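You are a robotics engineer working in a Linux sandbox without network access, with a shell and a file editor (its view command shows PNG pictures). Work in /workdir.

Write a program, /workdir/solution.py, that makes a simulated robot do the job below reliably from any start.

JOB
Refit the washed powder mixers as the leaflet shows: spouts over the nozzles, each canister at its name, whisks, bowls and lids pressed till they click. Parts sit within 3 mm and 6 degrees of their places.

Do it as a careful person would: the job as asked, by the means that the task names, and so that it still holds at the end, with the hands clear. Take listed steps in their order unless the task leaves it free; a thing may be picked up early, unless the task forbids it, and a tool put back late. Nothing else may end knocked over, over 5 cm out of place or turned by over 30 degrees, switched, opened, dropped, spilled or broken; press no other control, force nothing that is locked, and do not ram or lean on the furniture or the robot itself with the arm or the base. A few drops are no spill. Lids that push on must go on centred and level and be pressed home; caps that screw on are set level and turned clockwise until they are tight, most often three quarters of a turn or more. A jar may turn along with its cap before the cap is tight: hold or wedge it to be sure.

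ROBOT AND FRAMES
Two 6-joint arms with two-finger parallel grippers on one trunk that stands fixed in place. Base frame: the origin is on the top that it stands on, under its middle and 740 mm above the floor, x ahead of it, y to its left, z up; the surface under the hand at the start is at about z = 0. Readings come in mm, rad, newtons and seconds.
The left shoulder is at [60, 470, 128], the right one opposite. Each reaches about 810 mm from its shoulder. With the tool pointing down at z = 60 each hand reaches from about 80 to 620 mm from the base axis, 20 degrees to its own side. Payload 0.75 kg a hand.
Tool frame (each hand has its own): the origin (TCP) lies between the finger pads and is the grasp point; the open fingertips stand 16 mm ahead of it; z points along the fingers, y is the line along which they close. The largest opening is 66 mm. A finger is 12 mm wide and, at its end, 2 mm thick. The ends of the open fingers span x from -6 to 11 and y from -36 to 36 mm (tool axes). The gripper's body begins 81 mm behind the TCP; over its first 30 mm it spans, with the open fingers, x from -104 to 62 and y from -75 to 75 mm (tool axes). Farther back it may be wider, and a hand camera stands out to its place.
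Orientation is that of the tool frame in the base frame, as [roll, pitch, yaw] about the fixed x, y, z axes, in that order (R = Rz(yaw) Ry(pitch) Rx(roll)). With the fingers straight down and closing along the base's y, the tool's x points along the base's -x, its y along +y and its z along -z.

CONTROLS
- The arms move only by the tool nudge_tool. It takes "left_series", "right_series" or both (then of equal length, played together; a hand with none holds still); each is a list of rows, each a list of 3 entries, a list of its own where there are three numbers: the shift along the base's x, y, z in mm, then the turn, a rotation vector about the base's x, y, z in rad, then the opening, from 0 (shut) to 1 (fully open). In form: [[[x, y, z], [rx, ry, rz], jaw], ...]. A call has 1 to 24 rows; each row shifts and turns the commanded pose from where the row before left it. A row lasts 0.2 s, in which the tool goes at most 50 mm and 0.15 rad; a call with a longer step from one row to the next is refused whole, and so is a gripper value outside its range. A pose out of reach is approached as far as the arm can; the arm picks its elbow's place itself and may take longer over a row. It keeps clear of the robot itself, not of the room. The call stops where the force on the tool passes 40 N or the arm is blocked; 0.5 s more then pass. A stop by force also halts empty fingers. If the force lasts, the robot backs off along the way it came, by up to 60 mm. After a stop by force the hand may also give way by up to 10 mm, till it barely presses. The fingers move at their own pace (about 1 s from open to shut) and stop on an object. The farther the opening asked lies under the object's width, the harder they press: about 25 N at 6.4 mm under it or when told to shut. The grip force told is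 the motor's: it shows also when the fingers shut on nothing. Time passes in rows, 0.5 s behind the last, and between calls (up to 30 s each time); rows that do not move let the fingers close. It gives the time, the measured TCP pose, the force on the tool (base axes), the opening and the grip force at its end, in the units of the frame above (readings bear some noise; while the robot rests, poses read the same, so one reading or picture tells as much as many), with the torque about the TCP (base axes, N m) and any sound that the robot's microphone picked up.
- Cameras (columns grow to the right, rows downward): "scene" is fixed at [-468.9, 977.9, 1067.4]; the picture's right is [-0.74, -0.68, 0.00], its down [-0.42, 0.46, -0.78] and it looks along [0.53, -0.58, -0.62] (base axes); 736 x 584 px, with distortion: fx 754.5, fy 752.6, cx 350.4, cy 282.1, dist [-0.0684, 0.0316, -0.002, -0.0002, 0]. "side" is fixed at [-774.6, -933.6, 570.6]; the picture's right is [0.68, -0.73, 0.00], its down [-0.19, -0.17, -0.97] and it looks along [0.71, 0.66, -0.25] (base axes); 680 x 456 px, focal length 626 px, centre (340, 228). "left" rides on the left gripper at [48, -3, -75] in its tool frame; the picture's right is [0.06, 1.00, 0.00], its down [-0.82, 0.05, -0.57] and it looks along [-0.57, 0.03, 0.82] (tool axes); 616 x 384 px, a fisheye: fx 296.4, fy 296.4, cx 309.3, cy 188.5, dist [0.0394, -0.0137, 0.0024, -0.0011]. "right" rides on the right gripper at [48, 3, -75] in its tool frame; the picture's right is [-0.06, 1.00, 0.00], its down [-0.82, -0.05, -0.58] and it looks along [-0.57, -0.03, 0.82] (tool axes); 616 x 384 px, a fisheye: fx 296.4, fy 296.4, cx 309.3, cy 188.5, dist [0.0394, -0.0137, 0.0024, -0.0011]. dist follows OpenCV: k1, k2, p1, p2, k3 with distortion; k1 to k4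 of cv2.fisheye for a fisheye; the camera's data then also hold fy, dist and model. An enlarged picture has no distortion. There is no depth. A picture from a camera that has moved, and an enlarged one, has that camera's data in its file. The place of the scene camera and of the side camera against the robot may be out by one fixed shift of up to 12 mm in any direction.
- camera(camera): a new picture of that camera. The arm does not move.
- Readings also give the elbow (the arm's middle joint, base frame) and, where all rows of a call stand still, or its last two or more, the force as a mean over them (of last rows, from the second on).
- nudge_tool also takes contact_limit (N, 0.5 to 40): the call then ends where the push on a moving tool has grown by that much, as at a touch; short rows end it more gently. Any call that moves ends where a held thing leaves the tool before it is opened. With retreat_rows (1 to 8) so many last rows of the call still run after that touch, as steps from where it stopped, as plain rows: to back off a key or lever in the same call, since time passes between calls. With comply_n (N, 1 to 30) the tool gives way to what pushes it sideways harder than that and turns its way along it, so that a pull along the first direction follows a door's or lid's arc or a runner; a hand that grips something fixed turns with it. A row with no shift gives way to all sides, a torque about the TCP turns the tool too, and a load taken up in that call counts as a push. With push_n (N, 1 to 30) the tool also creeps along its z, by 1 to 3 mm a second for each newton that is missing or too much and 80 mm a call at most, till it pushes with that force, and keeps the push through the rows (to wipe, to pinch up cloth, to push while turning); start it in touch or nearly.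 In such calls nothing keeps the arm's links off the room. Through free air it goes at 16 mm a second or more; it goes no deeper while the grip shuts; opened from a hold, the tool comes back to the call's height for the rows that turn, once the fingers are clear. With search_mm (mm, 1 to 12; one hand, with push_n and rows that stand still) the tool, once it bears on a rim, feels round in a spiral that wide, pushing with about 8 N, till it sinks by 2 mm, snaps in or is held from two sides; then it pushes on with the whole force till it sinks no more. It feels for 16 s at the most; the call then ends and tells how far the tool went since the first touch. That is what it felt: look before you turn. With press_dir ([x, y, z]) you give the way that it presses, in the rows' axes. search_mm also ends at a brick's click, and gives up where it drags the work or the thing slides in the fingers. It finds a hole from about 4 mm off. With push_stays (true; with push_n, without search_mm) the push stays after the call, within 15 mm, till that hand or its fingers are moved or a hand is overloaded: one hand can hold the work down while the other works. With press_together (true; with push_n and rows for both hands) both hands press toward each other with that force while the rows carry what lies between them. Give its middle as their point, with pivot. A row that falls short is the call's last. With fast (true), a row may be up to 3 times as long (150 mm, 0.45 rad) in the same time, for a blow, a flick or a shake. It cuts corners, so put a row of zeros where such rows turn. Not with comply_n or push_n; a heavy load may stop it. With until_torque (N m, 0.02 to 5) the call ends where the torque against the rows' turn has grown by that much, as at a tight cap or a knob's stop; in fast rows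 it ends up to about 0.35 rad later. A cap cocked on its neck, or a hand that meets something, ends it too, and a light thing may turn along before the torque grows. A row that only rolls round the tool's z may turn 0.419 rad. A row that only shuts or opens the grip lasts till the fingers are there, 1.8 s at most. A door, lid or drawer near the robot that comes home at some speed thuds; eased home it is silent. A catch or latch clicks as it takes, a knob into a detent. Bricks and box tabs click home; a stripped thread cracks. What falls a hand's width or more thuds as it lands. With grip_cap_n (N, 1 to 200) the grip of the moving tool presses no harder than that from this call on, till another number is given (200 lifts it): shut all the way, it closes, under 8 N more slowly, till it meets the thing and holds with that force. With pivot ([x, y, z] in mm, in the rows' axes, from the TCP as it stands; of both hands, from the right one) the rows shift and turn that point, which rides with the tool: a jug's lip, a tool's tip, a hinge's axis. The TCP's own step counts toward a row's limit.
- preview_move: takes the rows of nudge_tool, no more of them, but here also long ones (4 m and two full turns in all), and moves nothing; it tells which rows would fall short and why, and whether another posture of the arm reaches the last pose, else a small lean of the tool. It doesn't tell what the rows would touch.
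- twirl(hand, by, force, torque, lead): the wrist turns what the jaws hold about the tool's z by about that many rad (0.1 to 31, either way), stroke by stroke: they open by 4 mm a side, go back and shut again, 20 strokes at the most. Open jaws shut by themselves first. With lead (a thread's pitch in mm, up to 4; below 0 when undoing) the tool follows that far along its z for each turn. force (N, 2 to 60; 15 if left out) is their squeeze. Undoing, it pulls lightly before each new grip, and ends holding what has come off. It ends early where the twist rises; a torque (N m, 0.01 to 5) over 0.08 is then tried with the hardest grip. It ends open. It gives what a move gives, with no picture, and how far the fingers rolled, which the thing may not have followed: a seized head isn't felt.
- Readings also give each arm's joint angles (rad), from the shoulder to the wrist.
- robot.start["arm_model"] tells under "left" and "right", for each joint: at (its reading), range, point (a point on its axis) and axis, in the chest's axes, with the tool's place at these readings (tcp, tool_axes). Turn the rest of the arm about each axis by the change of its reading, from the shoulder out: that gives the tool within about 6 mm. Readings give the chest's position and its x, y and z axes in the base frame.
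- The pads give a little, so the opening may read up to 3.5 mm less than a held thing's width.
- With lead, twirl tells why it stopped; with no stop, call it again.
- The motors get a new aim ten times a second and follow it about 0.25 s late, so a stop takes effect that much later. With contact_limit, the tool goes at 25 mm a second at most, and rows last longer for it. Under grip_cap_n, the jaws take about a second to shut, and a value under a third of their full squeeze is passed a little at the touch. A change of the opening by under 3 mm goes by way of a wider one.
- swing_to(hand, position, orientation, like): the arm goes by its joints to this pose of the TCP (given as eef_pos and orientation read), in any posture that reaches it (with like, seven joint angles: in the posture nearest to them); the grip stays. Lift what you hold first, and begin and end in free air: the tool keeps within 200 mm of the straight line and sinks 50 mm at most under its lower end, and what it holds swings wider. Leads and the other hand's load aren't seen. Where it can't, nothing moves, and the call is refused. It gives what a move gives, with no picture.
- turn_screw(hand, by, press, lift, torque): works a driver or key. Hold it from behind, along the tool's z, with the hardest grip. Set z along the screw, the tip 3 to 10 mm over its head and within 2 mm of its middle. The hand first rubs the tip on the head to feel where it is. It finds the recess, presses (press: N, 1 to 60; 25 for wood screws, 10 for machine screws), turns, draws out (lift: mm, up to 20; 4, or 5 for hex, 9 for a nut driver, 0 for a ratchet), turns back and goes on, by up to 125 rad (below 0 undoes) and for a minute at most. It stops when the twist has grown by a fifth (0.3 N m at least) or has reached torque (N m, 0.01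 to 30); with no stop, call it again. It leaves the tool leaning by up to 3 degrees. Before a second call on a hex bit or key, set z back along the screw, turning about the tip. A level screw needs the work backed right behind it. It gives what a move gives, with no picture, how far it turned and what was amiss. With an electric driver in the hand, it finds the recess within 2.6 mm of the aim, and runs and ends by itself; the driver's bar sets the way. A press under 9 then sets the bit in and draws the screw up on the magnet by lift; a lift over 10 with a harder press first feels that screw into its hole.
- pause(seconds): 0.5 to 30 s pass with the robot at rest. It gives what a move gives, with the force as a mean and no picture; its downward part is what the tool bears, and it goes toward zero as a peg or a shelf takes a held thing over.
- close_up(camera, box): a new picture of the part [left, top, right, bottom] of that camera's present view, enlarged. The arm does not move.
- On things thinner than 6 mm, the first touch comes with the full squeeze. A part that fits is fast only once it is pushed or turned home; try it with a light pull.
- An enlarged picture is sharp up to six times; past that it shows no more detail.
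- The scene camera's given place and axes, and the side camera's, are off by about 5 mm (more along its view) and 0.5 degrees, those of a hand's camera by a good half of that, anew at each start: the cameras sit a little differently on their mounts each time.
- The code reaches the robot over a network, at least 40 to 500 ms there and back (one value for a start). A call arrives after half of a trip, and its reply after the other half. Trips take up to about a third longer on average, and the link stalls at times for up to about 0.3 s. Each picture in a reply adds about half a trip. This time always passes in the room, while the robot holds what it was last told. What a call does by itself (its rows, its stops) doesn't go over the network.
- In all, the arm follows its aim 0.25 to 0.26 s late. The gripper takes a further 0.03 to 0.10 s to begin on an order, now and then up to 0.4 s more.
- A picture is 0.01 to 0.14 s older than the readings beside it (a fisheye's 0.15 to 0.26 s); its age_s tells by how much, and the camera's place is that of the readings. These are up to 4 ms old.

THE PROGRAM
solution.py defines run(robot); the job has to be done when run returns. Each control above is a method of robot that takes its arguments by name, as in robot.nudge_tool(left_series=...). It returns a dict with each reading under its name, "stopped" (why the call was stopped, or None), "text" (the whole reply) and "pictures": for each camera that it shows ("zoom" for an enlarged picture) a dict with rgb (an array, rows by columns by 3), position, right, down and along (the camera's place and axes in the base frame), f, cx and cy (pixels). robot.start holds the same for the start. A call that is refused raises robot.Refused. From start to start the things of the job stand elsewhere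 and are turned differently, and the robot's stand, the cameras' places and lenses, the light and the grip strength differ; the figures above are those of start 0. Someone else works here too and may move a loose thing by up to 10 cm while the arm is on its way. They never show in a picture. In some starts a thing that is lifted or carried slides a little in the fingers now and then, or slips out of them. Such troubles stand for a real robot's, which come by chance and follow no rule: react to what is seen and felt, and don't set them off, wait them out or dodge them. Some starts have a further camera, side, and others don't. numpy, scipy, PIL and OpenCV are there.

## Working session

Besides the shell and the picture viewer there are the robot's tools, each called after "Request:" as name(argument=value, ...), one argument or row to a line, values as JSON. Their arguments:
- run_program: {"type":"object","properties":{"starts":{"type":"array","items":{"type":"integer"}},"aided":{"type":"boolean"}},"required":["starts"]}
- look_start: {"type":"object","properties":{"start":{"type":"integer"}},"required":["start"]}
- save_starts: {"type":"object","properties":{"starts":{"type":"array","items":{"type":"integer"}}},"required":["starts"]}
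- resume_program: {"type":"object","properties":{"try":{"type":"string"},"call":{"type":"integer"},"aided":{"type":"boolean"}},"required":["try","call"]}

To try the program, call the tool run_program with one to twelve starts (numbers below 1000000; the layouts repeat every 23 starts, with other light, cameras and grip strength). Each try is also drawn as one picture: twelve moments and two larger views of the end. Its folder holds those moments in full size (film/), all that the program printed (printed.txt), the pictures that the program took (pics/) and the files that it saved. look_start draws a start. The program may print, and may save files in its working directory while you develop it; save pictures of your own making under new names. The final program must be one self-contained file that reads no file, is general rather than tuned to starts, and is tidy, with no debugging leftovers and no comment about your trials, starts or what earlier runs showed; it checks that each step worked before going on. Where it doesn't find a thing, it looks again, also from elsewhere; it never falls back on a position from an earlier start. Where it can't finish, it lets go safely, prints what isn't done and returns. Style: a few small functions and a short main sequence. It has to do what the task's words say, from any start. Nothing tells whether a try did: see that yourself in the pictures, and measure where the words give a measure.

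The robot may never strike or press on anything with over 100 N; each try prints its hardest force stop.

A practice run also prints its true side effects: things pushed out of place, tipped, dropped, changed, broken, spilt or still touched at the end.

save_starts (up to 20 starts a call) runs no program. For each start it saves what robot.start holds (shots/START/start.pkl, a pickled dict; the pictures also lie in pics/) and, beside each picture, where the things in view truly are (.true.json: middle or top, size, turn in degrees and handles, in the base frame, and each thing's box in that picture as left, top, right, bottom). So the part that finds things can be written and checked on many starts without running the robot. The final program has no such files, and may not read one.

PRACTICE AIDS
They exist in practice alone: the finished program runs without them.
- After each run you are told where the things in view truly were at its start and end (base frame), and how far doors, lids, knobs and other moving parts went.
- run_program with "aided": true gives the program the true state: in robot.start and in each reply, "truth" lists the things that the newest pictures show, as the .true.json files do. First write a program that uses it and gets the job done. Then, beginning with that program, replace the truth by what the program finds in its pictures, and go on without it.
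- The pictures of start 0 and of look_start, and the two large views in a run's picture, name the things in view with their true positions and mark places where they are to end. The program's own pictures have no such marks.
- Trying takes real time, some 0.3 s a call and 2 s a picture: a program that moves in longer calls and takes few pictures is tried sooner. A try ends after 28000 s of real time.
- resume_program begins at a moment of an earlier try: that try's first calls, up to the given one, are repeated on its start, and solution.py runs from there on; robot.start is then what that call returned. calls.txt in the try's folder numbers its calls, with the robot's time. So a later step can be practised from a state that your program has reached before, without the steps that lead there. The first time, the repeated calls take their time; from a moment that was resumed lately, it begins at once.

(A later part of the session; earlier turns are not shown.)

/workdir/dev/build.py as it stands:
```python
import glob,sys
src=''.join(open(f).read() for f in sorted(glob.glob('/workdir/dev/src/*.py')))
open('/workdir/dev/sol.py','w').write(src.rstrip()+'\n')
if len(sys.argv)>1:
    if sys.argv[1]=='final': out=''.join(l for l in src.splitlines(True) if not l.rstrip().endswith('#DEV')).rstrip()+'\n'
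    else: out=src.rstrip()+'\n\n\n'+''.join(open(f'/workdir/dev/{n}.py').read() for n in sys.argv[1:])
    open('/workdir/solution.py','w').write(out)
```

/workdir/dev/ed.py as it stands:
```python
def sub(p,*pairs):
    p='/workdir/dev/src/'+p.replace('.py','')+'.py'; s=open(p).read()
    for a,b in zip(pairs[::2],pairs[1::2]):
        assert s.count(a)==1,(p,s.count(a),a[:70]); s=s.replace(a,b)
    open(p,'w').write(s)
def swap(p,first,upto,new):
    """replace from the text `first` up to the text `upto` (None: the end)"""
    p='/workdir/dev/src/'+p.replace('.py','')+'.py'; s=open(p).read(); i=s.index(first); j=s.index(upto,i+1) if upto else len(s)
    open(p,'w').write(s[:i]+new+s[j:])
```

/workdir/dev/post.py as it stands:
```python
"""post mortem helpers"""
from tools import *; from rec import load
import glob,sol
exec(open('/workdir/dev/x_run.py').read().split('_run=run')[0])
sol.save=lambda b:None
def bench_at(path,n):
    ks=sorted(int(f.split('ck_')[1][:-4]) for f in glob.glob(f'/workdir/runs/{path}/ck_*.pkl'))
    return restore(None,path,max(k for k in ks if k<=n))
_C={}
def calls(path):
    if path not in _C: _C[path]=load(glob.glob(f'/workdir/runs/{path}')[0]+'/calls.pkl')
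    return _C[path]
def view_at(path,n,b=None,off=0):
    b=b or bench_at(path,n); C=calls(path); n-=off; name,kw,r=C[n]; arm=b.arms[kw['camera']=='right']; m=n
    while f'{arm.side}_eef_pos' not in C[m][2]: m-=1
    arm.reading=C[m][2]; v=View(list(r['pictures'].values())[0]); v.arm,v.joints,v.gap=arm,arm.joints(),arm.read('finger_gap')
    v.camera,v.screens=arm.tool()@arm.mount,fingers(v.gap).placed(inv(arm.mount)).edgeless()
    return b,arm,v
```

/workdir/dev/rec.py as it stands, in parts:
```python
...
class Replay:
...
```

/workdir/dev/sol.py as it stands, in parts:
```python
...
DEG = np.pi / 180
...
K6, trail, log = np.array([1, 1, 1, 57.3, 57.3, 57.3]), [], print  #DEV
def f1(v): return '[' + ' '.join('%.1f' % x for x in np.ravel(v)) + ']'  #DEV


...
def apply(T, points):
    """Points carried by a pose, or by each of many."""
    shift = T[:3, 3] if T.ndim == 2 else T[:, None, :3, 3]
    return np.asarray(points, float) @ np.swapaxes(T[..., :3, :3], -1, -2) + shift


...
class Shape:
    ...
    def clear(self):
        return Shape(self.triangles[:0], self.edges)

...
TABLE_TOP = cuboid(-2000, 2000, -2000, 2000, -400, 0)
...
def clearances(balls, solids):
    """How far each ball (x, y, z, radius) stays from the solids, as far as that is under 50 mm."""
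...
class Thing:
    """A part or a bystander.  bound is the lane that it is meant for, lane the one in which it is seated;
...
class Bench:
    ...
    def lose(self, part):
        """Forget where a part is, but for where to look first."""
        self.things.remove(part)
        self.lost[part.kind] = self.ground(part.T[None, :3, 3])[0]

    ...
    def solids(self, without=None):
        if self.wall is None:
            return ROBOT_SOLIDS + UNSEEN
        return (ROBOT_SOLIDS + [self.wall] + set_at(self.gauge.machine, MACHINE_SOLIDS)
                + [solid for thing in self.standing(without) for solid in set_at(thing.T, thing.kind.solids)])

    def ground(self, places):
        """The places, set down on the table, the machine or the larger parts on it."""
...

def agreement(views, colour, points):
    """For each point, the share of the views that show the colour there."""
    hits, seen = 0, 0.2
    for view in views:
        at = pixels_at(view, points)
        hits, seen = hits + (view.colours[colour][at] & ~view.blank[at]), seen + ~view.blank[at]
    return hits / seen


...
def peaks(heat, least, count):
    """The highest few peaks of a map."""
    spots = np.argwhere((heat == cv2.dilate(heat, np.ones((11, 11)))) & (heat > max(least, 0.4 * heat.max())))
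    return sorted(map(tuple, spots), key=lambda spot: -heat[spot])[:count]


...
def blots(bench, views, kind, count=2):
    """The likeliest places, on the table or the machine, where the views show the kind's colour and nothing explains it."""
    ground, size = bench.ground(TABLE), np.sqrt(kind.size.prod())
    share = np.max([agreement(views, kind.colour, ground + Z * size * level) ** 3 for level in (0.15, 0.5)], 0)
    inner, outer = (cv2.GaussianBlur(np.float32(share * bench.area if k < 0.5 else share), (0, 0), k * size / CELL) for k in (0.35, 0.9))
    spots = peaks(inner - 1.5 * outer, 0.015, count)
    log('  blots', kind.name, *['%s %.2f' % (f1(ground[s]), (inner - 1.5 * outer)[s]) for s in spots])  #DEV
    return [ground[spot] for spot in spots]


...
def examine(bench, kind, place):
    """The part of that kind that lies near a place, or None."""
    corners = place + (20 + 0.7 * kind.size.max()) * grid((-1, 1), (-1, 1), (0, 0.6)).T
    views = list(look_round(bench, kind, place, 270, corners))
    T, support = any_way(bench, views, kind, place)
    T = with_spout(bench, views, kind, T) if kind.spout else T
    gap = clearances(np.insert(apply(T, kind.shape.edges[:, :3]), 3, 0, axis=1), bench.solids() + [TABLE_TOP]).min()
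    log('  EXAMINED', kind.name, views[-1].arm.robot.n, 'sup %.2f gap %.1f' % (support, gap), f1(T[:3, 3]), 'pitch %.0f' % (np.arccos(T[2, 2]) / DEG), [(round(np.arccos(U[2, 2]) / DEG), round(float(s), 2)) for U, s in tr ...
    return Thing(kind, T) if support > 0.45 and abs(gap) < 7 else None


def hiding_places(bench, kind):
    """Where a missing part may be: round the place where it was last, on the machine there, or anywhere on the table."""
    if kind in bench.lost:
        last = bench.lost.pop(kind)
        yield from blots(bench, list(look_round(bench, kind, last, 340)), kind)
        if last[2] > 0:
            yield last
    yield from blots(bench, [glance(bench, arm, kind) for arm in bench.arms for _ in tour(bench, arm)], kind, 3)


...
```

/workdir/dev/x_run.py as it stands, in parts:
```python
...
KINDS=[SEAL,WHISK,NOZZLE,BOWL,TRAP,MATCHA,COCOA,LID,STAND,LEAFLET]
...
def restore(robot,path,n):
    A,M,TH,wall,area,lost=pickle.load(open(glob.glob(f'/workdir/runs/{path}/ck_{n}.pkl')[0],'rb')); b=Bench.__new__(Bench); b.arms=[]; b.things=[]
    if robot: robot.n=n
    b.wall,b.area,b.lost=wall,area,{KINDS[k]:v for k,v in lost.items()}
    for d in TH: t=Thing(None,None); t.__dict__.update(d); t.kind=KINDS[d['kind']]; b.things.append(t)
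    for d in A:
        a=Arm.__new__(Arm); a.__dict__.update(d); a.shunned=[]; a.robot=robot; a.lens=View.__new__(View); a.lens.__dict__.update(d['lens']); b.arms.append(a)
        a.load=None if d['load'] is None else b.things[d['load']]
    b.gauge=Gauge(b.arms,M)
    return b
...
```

Request:
run_program(
  starts=[95,96,97,101,103],
)

```text
start 95: the program ran to its end; ended at 375 s after 112 calls; force stops 0; side effects: none; picture: runs/027_start95/film.png
truly, at the start (base frame, mm): bowl seal middle [100.0, -110.0, 5.0], turned 89.0 degrees; drink nozzle middle [100.0, -109.0, 14.0], turned -14.0 degrees; steam trap middle [548.0, 5.0, 10.0], turned 177.0 degrees; matcha canister middle [325.0, -449.0, 50.0], turned 116.0 degrees; bowl seal middle [245.0, 328.0, 5.0], turned -108.0 degrees; drink nozzle middle [84.0, -221.0, 17.0], turned -133.0 degrees; steam trap middle [201.0, 130.0, 10.0], turned 133.0 degrees; cocoa canister middle [419.0, 393.0, 50.0], turned -117.0 degrees; whisk wheel middle [234.0, -64.0, 13.0], turned 120.0 degrees; mixer bowl middle [364.0, -189.0, 31.0], turned 105.0 degrees; canister lid middle [554.0, -229.0, 14.0], turned -11.0 degrees; whisk wheel middle [265.0, 420.0, 13.0], turned -54.0 degrees; mixer bowl middle [371.0, -320.0, 31.0], turned -76.0 degrees; canister lid middle [444.0, 225.0, 14.0], turned 159.0 degrees; nozzle stand middle [255.0, -215.0, 11.0], turned -90.0 degrees
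truly, at the end (base frame, mm): bowl seal middle [100.0, -110.0, 5.0], turned 89.0 degrees; drink nozzle middle [100.0, -109.0, 14.0], turned -14.0 degrees; steam trap middle [548.0, 5.0, 10.0], turned 177.0 degrees; matcha canister middle [325.0, -449.0, 50.0], turned 116.0 degrees; bowl seal middle [245.0, 328.0, 5.0], turned -108.0 degrees; drink nozzle middle [84.0, -221.0, 17.0], turned -133.0 degrees; steam trap middle [295.0, 198.0, 10.0], turned -60.0 degrees; cocoa canister middle [419.0, 393.0, 50.0], turned -117.0 degrees; whisk wheel middle [234.0, -64.0, 13.0], turned 120.0 degrees; mixer bowl middle [364.0, -189.0, 31.0], turned 105.0 degrees; canister lid middle [554.0, -229.0, 14.0], turned -11.0 degrees; whisk wheel middle [265.0, 420.0, 13.0], turned -54.0 degrees; mixer bowl middle [371.0, -320.0, 31.0], turned -76.0 degrees; canister lid middle [444.0, 225.0, 14.0], turned 159.0 degrees; nozzle stand middle [255.0, -215.0, 11.0], turned -90.0 degrees; mixer leaflet middle [647.0, 287.0, 133.0], turned -91.0 degrees

start 96: the program ran to its end; ended at 90 s after 37 calls; force stops 0; side effects: none; picture: runs/027_start96/film.png
truly, at the start (base frame, mm): bowl seal middle [229.0, 270.0, 5.0], turned 104.0 degrees; drink nozzle middle [243.0, -238.0, 17.0], turned 56.0 degrees; steam trap middle [20.0, 135.0, 10.0], turned 95.0 degrees; matcha canister middle [461.0, -353.0, 50.0], turned -142.0 degrees; bowl seal middle [359.0, 192.0, 5.0], turned -161.0 degrees; drink nozzle middle [117.0, -135.0, 25.0], turned 119.0 degrees; steam trap middle [347.0, 271.0, 10.0], turned -99.0 degrees; cocoa canister middle [215.0, 475.0, 50.0], turned 178.0 degrees; whisk wheel middle [155.0, 49.0, 13.0], turned 48.0 degrees; mixer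 bowl middle [298.0, -91.0, 31.0], turned -103.0 degrees; canister lid middle [557.0, -113.0, 14.0], turned -48.0 degrees; whisk wheel middle [400.0, 389.0, 13.0], turned 142.0 degrees; mixer bowl middle [359.0, -206.0, 31.0], turned -104.0 degrees; canister lid middle [462.0, 240.0, 14.0], turned 175.0 degrees; nozzle stand middle [101.0, -97.0, 11.0], turned -87.0 degrees
truly, at the end (base frame, mm): bowl seal middle [229.0, 270.0, 5.0], turned 104.0 degrees; drink nozzle middle [243.0, -238.0, 17.0], turned 56.0 degrees; steam trap middle [20.0, 135.0, 10.0], turned 95.0 degrees; matcha canister middle [461.0, -353.0, 50.0], turned -142.0 degrees; bowl seal middle [359.0, 192.0, 5.0], turned -161.0 degrees; drink nozzle middle [117.0, -135.0, 25.0], turned 119.0 degrees; steam trap middle [347.0, 271.0, 10.0], turned -99.0 degrees; cocoa canister middle [215.0, 475.0, 50.0], turned 178.0 degrees; whisk wheel middle [155.0, 49.0, 13.0], turned 48.0 degrees; mixer bowl middle [298.0, -91.0, 31.0], turned -103.0 degrees; canister lid middle [557.0, -113.0, 14.0], turned -48.0 degrees; whisk wheel middle [400.0, 389.0, 13.0], turned 142.0 degrees; mixer bowl middle [359.0, -206.0, 31.0], turned -104.0 degrees; canister lid middle [466.0, 295.0, 14.0], turned 174.0 degrees; mixer leaflet middle [626.0, 393.0, 133.0], turned -89.0 degrees

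start 97: the program ran to its end; ended at 247 s after 86 calls; force stops 0; side effects: none; picture: runs/027_start97/film.png
truly, at the start (base frame, mm): bowl seal middle [318.0, 231.0, 5.0], turned 41.0 degrees; drink nozzle middle [198.0, -115.0, 17.0], turned -137.0 degrees; steam trap middle [408.0, 214.0, 10.0], turned -113.0 degrees; matcha canister middle [362.0, -488.0, 50.0], turned -164.0 degrees; bowl seal middle [495.0, 343.0, 5.0], turned -144.0 degrees; drink nozzle middle [66.0, -88.0, 17.0], turned -29.0 degrees; steam trap middle [579.0, -44.0, 10.0], turned 169.0 degrees; cocoa canister middle [448.0, 465.0, 50.0], turned 113.0 degrees; whisk wheel middle [192.0, 68.0, 13.0], turned 3.0 degrees; mixer bowl middle [369.0, -192.0, 31.0], turned -76.0 degrees; canister lid middle [583.0, -155.0, 14.0], turned -170.0 degrees; whisk wheel middle [186.0, 135.0, 13.0], turned 142.0 degrees; mixer bowl middle [357.0, -303.0, 31.0], turned -72.0 degrees; canister lid middle [510.0, 145.0, 14.0], turned -160.0 degrees; nozzle stand middle [255.0, -215.0, 11.0], turned -90.0 degrees; mixer leaflet middle [686.0, 328.0, 133.0], turned -91.0 degrees
truly, at the end (base frame, mm): bowl seal middle [318.0, 231.0, 5.0], turned 41.0 degrees; drink nozzle middle [198.0, -115.0, 17.0], turned -137.0 degrees; steam trap middle [408.0, 214.0, 10.0], turned -113.0 degrees; matcha canister middle [95.0, 242.0, 50.0], turned -122.0 degrees; bowl seal middle [495.0, 343.0, 5.0], turned -144.0 degrees; drink nozzle middle [66.0, -88.0, 17.0], turned -29.0 degrees; steam trap middle [579.0, -44.0, 10.0], turned 169.0 degrees; cocoa canister middle [448.0, 465.0, 50.0], turned 113.0 degrees; whisk wheel middle [192.0, 68.0, 13.0], turned 3.0 degrees; mixer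 bowl middle [369.0, -192.0, 31.0], turned -76.0 degrees; canister lid middle [583.0, -155.0, 14.0], turned -170.0 degrees; whisk wheel middle [186.0, 135.0, 13.0], turned 142.0 degrees; mixer bowl middle [357.0, -303.0, 31.0], turned -72.0 degrees; canister lid middle [510.0, 145.0, 14.0], turned -160.0 degrees; nozzle stand middle [255.0, -215.0, 11.0], turned -90.0 degrees

start 101: the program ran to its end; ended at 480 s after 147 calls; force stops 0; side effects: none; picture: runs/027_start101/film.png
truly, at the start (base frame, mm): bowl seal middle [144.0, 3.0, 5.0], turned -55.0 degrees; drink nozzle middle [186.0, -130.0, 25.0], turned 134.0 degrees; steam trap middle [622.0, -28.0, 10.0], turned -144.0 degrees; matcha canister middle [276.0, -463.0, 50.0], turned 96.0 degrees; bowl seal middle [224.0, 75.0, 5.0], turned -152.0 degrees; drink nozzle middle [216.0, -312.0, 17.0], turned 43.0 degrees; steam trap middle [353.0, 200.0, 10.0], turned -35.0 degrees; cocoa canister middle [377.0, 387.0, 50.0], turned -108.0 degrees; whisk wheel middle [228.0, -54.0, 13.0], turned 77.0 degrees; mixer bowl middle [350.0, -190.0, 31.0], turned -84.0 degrees; canister lid middle [529.0, -263.0, 14.0], turned -100.0 degrees; whisk wheel middle [220.0, 322.0, 13.0], turned 122.0 degrees; mixer bowl middle [319.0, -287.0, 31.0], turned -78.0 degrees; canister lid middle [514.0, 217.0, 14.0], turned 8.0 degrees; nozzle stand middle [165.0, -166.0, 11.0], turned -85.0 degrees
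truly, at the end (base frame, mm): bowl seal middle [144.0, 3.0, 5.0], turned -55.0 degrees; drink nozzle middle [186.0, -130.0, 25.0], turned 134.0 degrees; steam trap middle [622.0, -28.0, 10.0], turned -144.0 degrees; matcha canister middle [276.0, -463.0, 50.0], turned 96.0 degrees; bowl seal middle [224.0, 75.0, 5.0], turned -152.0 degrees; drink nozzle middle [216.0, -312.0, 17.0], turned 43.0 degrees; steam trap middle [353.0, 200.0, 10.0], turned -35.0 degrees; cocoa canister middle [377.0, 387.0, 50.0], turned -108.0 degrees; whisk wheel middle [228.0, -54.0, 13.0], turned 77.0 degrees; mixer bowl middle [350.0, -190.0, 31.0], turned -84.0 degrees; canister lid middle [529.0, -263.0, 14.0], turned -100.0 degrees; whisk wheel middle [220.0, 322.0, 13.0], turned 122.0 degrees; mixer bowl middle [307.0, -4.0, 86.0], turned 77.0 degrees; canister lid middle [514.0, 217.0, 14.0], turned 8.0 degrees

start 103: the program ran to its end; ended at 249 s after 83 calls; force stops 0; side effects: none; picture: runs/027_start103/film.png
truly, at the start (base frame, mm): bowl seal middle [194.0, 10.0, 5.0], turned -2.0 degrees; drink nozzle middle [142.0, -196.0, 17.0], turned -90.0 degrees; steam trap middle [330.0, 203.0, 10.0], turned 112.0 degrees; matcha canister middle [294.0, -445.0, 50.0], turned -145.0 degrees; bowl seal middle [179.0, 84.0, 5.0], turned 106.0 degrees; drink nozzle middle [267.0, -265.0, 25.0], turned -17.0 degrees; steam trap middle [503.0, 372.0, 10.0], turned 177.0 degrees; cocoa canister middle [306.0, 426.0, 50.0], turned -23.0 degrees; whisk wheel middle [169.0, -85.0, 13.0], turned 9.0 degrees; mixer bowl middle [375.0, -157.0, 31.0], turned -157.0 degrees; canister lid middle [609.0, -144.0, 14.0], turned 89.0 degrees; whisk wheel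 middle [419.0, 322.0, 13.0], turned -137.0 degrees; mixer bowl middle [388.0, -296.0, 31.0], turned -115.0 degrees; canister lid middle [501.0, 214.0, 14.0], turned -6.0 degrees; nozzle stand middle [264.0, -216.0, 11.0], turned -83.0 degrees
truly, at the end (base frame, mm): bowl seal middle [194.0, 10.0, 5.0], turned -2.0 degrees; drink nozzle middle [142.0, -196.0, 17.0], turned -90.0 degrees; steam trap middle [330.0, 203.0, 10.0], turned 112.0 degrees; matcha canister middle [294.0, -445.0, 50.0], turned -145.0 degrees; bowl seal middle [179.0, 84.0, 5.0], turned 106.0 degrees; drink nozzle middle [267.0, -265.0, 25.0], turned -17.0 degrees; steam trap middle [503.0, 372.0, 10.0], turned 177.0 degrees; cocoa canister middle [158.0, 208.0, 50.0], turned -30.0 degrees; whisk wheel middle [169.0, -85.0, 13.0], turned 9.0 degrees; mixer bowl middle [375.0, -157.0, 31.0], turned -157.0 degrees; canister lid middle [609.0, -144.0, 14.0], turned 89.0 degrees; whisk wheel middle [419.0, 322.0, 13.0], turned -137.0 degrees; mixer bowl middle [388.0, -296.0, 31.0], turned -115.0 degrees; canister lid middle [501.0, 214.0, 14.0], turned -6.0 degrees; nozzle stand middle [264.0, -216.0, 11.0], turned -83.0 degrees; mixer leaflet middle [682.0, 328.0, 133.0], turned -90.0 degrees
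```

```bash
cd /workdir; for s in 95 96 97 101 103; do echo "=== $s"; grep -v -E "^(left|right) [0-9]+ (sup|NO)|settle|^  (held|mach|spout own|gap)|^MOUNT|^STOCK|^green|turn cost|   open|votes" runs/027_start$s/log.txt | cut -c1-130 | head -30; done
```

```text
=== 95
TAKE steam trap left call 36 cost 0.2 lean 50 width 58.0 direct False
  see steam trap 39 sup 0.71 305 [0.1 -0.5 0.0 -0.3 0.3 0.6]
  see steam trap 41 sup 0.79 299 [-0.3 -0.2 -0.0 0.1 -0.0 -1.0]
TOPPLE steam trap h 45 cost 0.2 [231.5 185.1 79.5] [0.8 0.4 -0.5]
  blots steam trap [452.0 16.0 140.0] 0.23 [260.0 204.0 0.0] 0.17
  EXAMINED steam trap 68 sup 0.27 gap 7.2 [464.9 44.8 181.6] pitch 78 [(70, 0.0), (90, 0.0), (69, 0.0), (105, 0.1), (91, 0.17), (7
  EXAMINED steam trap 75 sup 0.86 gap 0.8 [262.1 200.8 20.8] pitch 180 [(180, 0.86), (180, 0.86), (180, 0.86), (180, 0.86), (180, 
TAKE steam trap left call 75 cost 13.3 lean 130 width 58.0 direct False
  see steam trap 77 sup 0.78 352 [-0.2 0.2 0.2 0.2 0.0 -0.1]
  see steam trap 79 sup 0.81 316 [0.4 -0.1 -0.1 0.0 -0.2 -0.1]
  stopover pitch 0 cost inf
  stopover pitch 25 cost inf
  stopover pitch 50 cost inf
  stopover pitch 65 cost inf
  stopover pitch 75 cost 1.0
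  blots steam trap [456.0 32.0 140.0] 0.21 [288.0 196.0 0.0] 0.12
  EXAMINED steam trap 104 sup 0.43 gap -8.8 [478.1 26.9 170.7] pitch 110 [(71, 0.35), (110, 0.43), (111, 0.2), (93, 0.26), (124, 0
  EXAMINED steam trap 111 sup 0.78 gap 0.6 [294.3 199.6 0.6] pitch 0 [(0, 0.78), (0, 0.78), (0, 0.78), (0, 0.78), (0, 0.78), (0, 0
UPRIGHT
END real 328 cpu 118 calls 112
=== 96
TAKE lid left call 34 cost 0.2 lean 50 width 13.2 direct False
  see lid 37 sup 0.34 295 [-2.3 3.5 -1.7 0.3 -0.2 -1.0]
Traceback (most recent call last):
  File "solution.py", line 1985, in run
    b=Bench(robot); take_stock(b,survey(b)); save(b); topple(b,kind,*todo[0]); recover(b,kind,n,todo[1:])
                                                      ~~~~~~^^^^^^^^^^^^^^^^^
  File "solution.py", line 1951, in topple
    pk=min(picks,key=lambda p:p.cost); take(b,pk); arm,part=pk.arm,pk.part; part.bound=55
                                       ~~~~^^^^^^
  File "solution.py", line 1639, in take
    see(bench, arm, part, 6)
    ~~~^^^^^^^^^^^^^^^^^^^^^
  File "solution.py", line 1583, in see
    raise Trouble(f"the {part.kind.name} is not where it was")
<run_path>.Trouble: the lid is not where it was

END real 79 cpu 18 calls 37
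=== 97
TAKE matcha canister right call 34 cost 0.2 lean 45 width 2.7 direct False
  see matcha canister 36 sup 0.74 837 [-1.4 1.6 0.1 -0.2 -0.2 0.1]
  see matcha canister 38 sup 0.62 553 [-1.3 0.7 -0.5 0.6 0.0 1.3]
TOPPLE matcha canister h 2 cost 0.2 [163.0 311.8 31.2] [0.3 -1.0 0.0]
  way 9 gap 19 room 0.17
  blots matcha canister [168.0 296.0 0.0] 0.23
  EXAMINED matcha canister 64 sup 0.48 gap -3.8 [165.0 309.6 25.4] pitch 90 [(90, 0.41), (114, 0.15), (163, 0.28), (106, 0.3), (88
TAKE matcha canister right call 64 cost 7.7 lean 45 width 2.7 direct False
  see matcha canister 68 sup 0.64 675 [-1.5 2.0 4.2 0.3 1.3 -0.2]
  see matcha canister 70 sup 0.57 686 [0.1 0.2 0.5 -1.0 0.1 -0.3]
  stopover pitch 0 cost 1.3
  way 3 gap 19 room 0.36
   set down [1.4 3.0 2.2 0.5 -0.6 0.0] F [0.4 8.0 3.5] gap 2.2
UPRIGHT
END real 234 cpu 66 calls 86
=== 101
TAKE bowl right call 36 cost 0.0 lean 10 width 58 direct False
  see bowl 38 sup 0.83 275 [-0.3 0.6 -0.3 -0.2 0.0 -1.8]
  see bowl 40 sup 0.79 271 [0.5 0.2 0.5 -0.0 -0.2 -0.1]
TOPPLE bowl h 2 cost 1.1 [298.3 -0.1 60.8] [0.2 -0.0 1.0]
  way 6 gap 5 room 0.26
  blots bowl [476.0 -60.0 140.1] 0.08 [508.0 556.0 0.0] 0.07
  EXAMINED bowl 65 sup 0.72 gap 1.3 [535.1 -51.3 186.5] pitch 107 [(73, 0.61), (87, 0.0), (85, 0.24), (84, 0.0), (28, 0.45), (30, 
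TAKE bowl left call 65 cost 2.2 lean 50 width 58 direct False
  see bowl 68 sup 0.08 258 [-3.2 -7.4 -2.7 0.1 -1.6 0.9]
Trouble the bowl is not where it was
  blots bowl [148.0 128.0 0.0] 0.22 [220.0 16.0 0.0] 0.14
  EXAMINED bowl 85 sup 0.29 gap -15.1 [177.9 92.7 12.9] pitch 41 [(144, 0.22), (28, 0.17), (49, 0.1), (155, 0.13), (168, 0.13), (2
  EXAMINED bowl 92 sup 0.29 gap 2.5 [229.0 30.4 64.8] pitch 131 [(128, 0.09), (139, 0.23), (122, 0.21), (130, 0.29), (85, 0.26), (
  blots bowl [368.0 -188.0 0.0] 0.04 [460.0 64.0 140.1] 0.04 [288.0 104.0 0.0] 0.03
  EXAMINED bowl 132 sup 0.58 gap -19.7 [347.5 -217.1 8.3] pitch 36 [(1, 0.0), (1, 0.0), (1, 0.0), (36, 0.58), (19, 0.54), (41, 0.5
  EXAMINED bowl 139 sup 0.60 gap -32.0 [444.5 28.5 166.0] pitch 96 [(87, 0.0), (92, 0.41), (89, 0.41), (75, 0.0), (105, 0.0), (90,
  EXAMINED bowl 146 sup 0.76 gap -31.7 [316.3 48.4 20.9] pitch 74 [(84, 0.68), (102, 0.4), (86, 0.38), (89, 0.34), (74, 0.54), (41
Trouble a bowl cannot be found
END real 415 cpu 148 calls 147
=== 103
TAKE cocoa canister left call 33 cost 0.0 lean 45 width 2.7 direct False
  see cocoa canister 36 sup 0.54 662 [1.1 2.0 1.3 0.5 -0.7 -0.1]
  see cocoa canister 38 sup 0.58 729 [0.3 2.3 -1.2 1.2 -0.5 0.3]
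TOPPLE cocoa canister h 2 cost 0.7 [89.2 183.4 31.2] [0.9 0.5 0.0]
  way 8 gap 21 room 0.34
  blots cocoa canister [100.0 192.0 0.0] 0.20
  EXAMINED cocoa canister 62 sup 0.56 gap -5.6 [86.7 182.2 23.2] pitch 90 [(131, 0.49), (80, 0.12), (175, 0.37), (62, 0.06), (145,
TAKE cocoa canister left call 62 cost 7.6 lean 40 width 2.7 direct False
  see cocoa canister 64 sup 0.53 946 [0.3 -3.6 8.3 -1.6 0.6 0.7]
  see cocoa canister 66 sup 0.56 792 [2.1 0.9 -0.0 -0.0 -0.5 0.7]
  stopover pitch 0 cost 0.9
  way 3 gap 20 room 0.40
   set down [-1.0 -0.1 -4.0 0.0 -0.0 -0.3] F [1.0 0.3 4.1] gap 2.2
UPRIGHT
END real 227 cpu 60 calls 83
```

```bash
cd /workdir; export OMP_NUM_THREADS=1 OPENBLAS_NUM_THREADS=1; cat > /tmp/e2.py <<'E'
from ed import *
sub('k_bench','self.lost[part.kind] = self.ground(part.T[None, :3, 3])[0]','self.lost[part.kind] = [self.ground(part.T[None, :3, 3])[0]] + self.lost.get(part.kind, [])[:2]')
swap('l_survey','    gap = clearances(np.insert(apply(T, kind.shape.edges','def hiding_places','''    points = apply(T, kind.shape.edges[:, :3])
    gap = clearances(np.insert(points, 3, 0, axis=1), bench.solids() + [TABLE_TOP]).min()
    height = points[:, 2].min() - bench.ground(points.mean(0)[None])[0, 2]
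    log('  EXAMINED', kind.name, views[-1].arm.robot.n, 'sup %.2f gap %.1f height %.0f' % (support, gap, height), f1(T[:3, 3]), 'pitch %.0f' % (np.arccos(T[2, 2]) / DEG), [(round(np.arccos(U[2, 2]) / DEG), round(float(s), 2)) for U, s in trail[-16:]][::-3]); trail.clear()  #DEV
    return Thing(kind, T) if support > 0.43 and abs(gap) < 8 and height < 40 else None


''')
sub('l_survey','''    if kind in bench.lost:
        last = bench.lost.pop(kind)
''','''    for last in bench.lost.get(kind, []):
''','round the place where it was last','round the places where it was last')
sub('l_find','''def agreement(views, colour, points):
    """For each point, the share of the views that show the colour there."""
    hits, seen = 0, 0.2''','''def agreement(views, colour, points, doubt=0.2):
    """For each point, the share of the views that show the colour there; doubt counts as so many views that do not."""
    hits, seen = 0, doubt''','ground + Z * size * level) ** 3','ground + Z * size * level, 0.6) ** 3','peaks(inner - 1.5 * outer, 0.015, count)','peaks(inner - 1.5 * outer, 0.008, count)')
E
PYTHONPATH=$PYTHONPATH:dev python3 /tmp/e2.py; python3 dev/build.py; sed -i 's/b.wall,b.area,b.lost=wall,area,{KINDS\[k\]:v for k,v in lost.items()}/b.wall,b.area,b.lost=wall,area,{KINDS[k]:v if isinstance(v,list) else [v] for k,v in lost.items()}/' dev/x_run.py
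cat > dev/t38.py <<'E'
"""blots only, replayed: RUN:ck:kind"""
from post import *; import sol
from rec import Replay,End
for a in sys.argv[1:]:
    run,ck,k=a.split(':'); r=Replay('runs/'+run); b=restore(r,run,int(ck)); k=KINDS[int(k)]
    print(run,end=' '); next(sol.hiding_places(b,k))
E
for s in 92 93 94 98 99 100 102; do echo $s $(ls runs/026_start$s | grep ck_ | sed 's/ck_//;s/.pkl//' | sort -n); done; for s in 95 97 101 103; do echo $s $(ls runs/027_start$s | grep ck_ | sed 's/ck_//;s/.pkl//' | sort -n); done
```

```text
92 36 49 78
93 36 49 78 107 141
94 36 51
98 36 50 79 107 138
99 36 54 91
100 36 51 84
102 36 51 82
95 36 50 89
97 34 50 84
101 36 50 68
103 33 48 82
```

```bash
cd /workdir; export OMP_NUM_THREADS=1 OPENBLAS_NUM_THREADS=1; python3 dev/t38.py 026_start92:49:3 026_start93:78:3 026_start94:51:1 026_start98:50:2 026_start98:79:2 026_start99:54:0 026_start100:51:1 026_start102:51:2 026_start96:48:7 027_start95:50:4 027_start95:89:4 027_start97:50:5 027_start101:50:3 027_start103:48:6 2>&1 | cut -c1-150
```

```text
026_start92   blots bowl [124.0 -208.0 0.0] 0.24
026_start93   blots bowl [156.0 264.0 0.0] 0.12
026_start94   blots whisk [204.0 -288.0 0.0] 0.13
026_start98   blots nozzle [120.0 144.0 0.0] 0.24
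026_start98   blots nozzle [160.0 268.0 0.0] 0.25
026_start99   blots seal [268.0 76.0 54.4] 0.12 [356.0 392.0 0.0] 0.05
026_start100   blots whisk [312.0 0.0 54.5] 0.14
026_start102   blots nozzle [260.0 -52.0 54.6] 0.21
026_start96   blots lid [144.0 272.0 0.0] 0.20 [380.0 120.0 139.9] 0.10
027_start95   blots steam trap [260.0 204.0 0.0] 0.12 [452.0 16.0 140.0] 0.10
027_start95   blots steam trap [456.0 32.0 140.0] 0.09 [288.0 196.0 0.0] 0.09
027_start97   blots matcha canister [168.0 296.0 0.0] 0.16
027_start101   blots bowl [476.0 -56.0 140.1] 0.03 [508.0 556.0 0.0] 0.03
027_start103   blots cocoa canister [100.0 192.0 0.0] 0.13
```

```bash
cd /workdir; python3 dev/build.py x_run; cp -r dev/src dev/src_v3; cat dev/sum.sh
```

```text
#!/bin/bash
# summary of a batch
for f in /workdir/runs/$1_start*/log.txt; do echo "== $(basename $(dirname $f)) $(grep END $f)"; grep -E "Trying|Giving|LOOKED|Traceback|Error|PAT|Not done|While|thud" $f | cut -c1-${2:-130}; done
```

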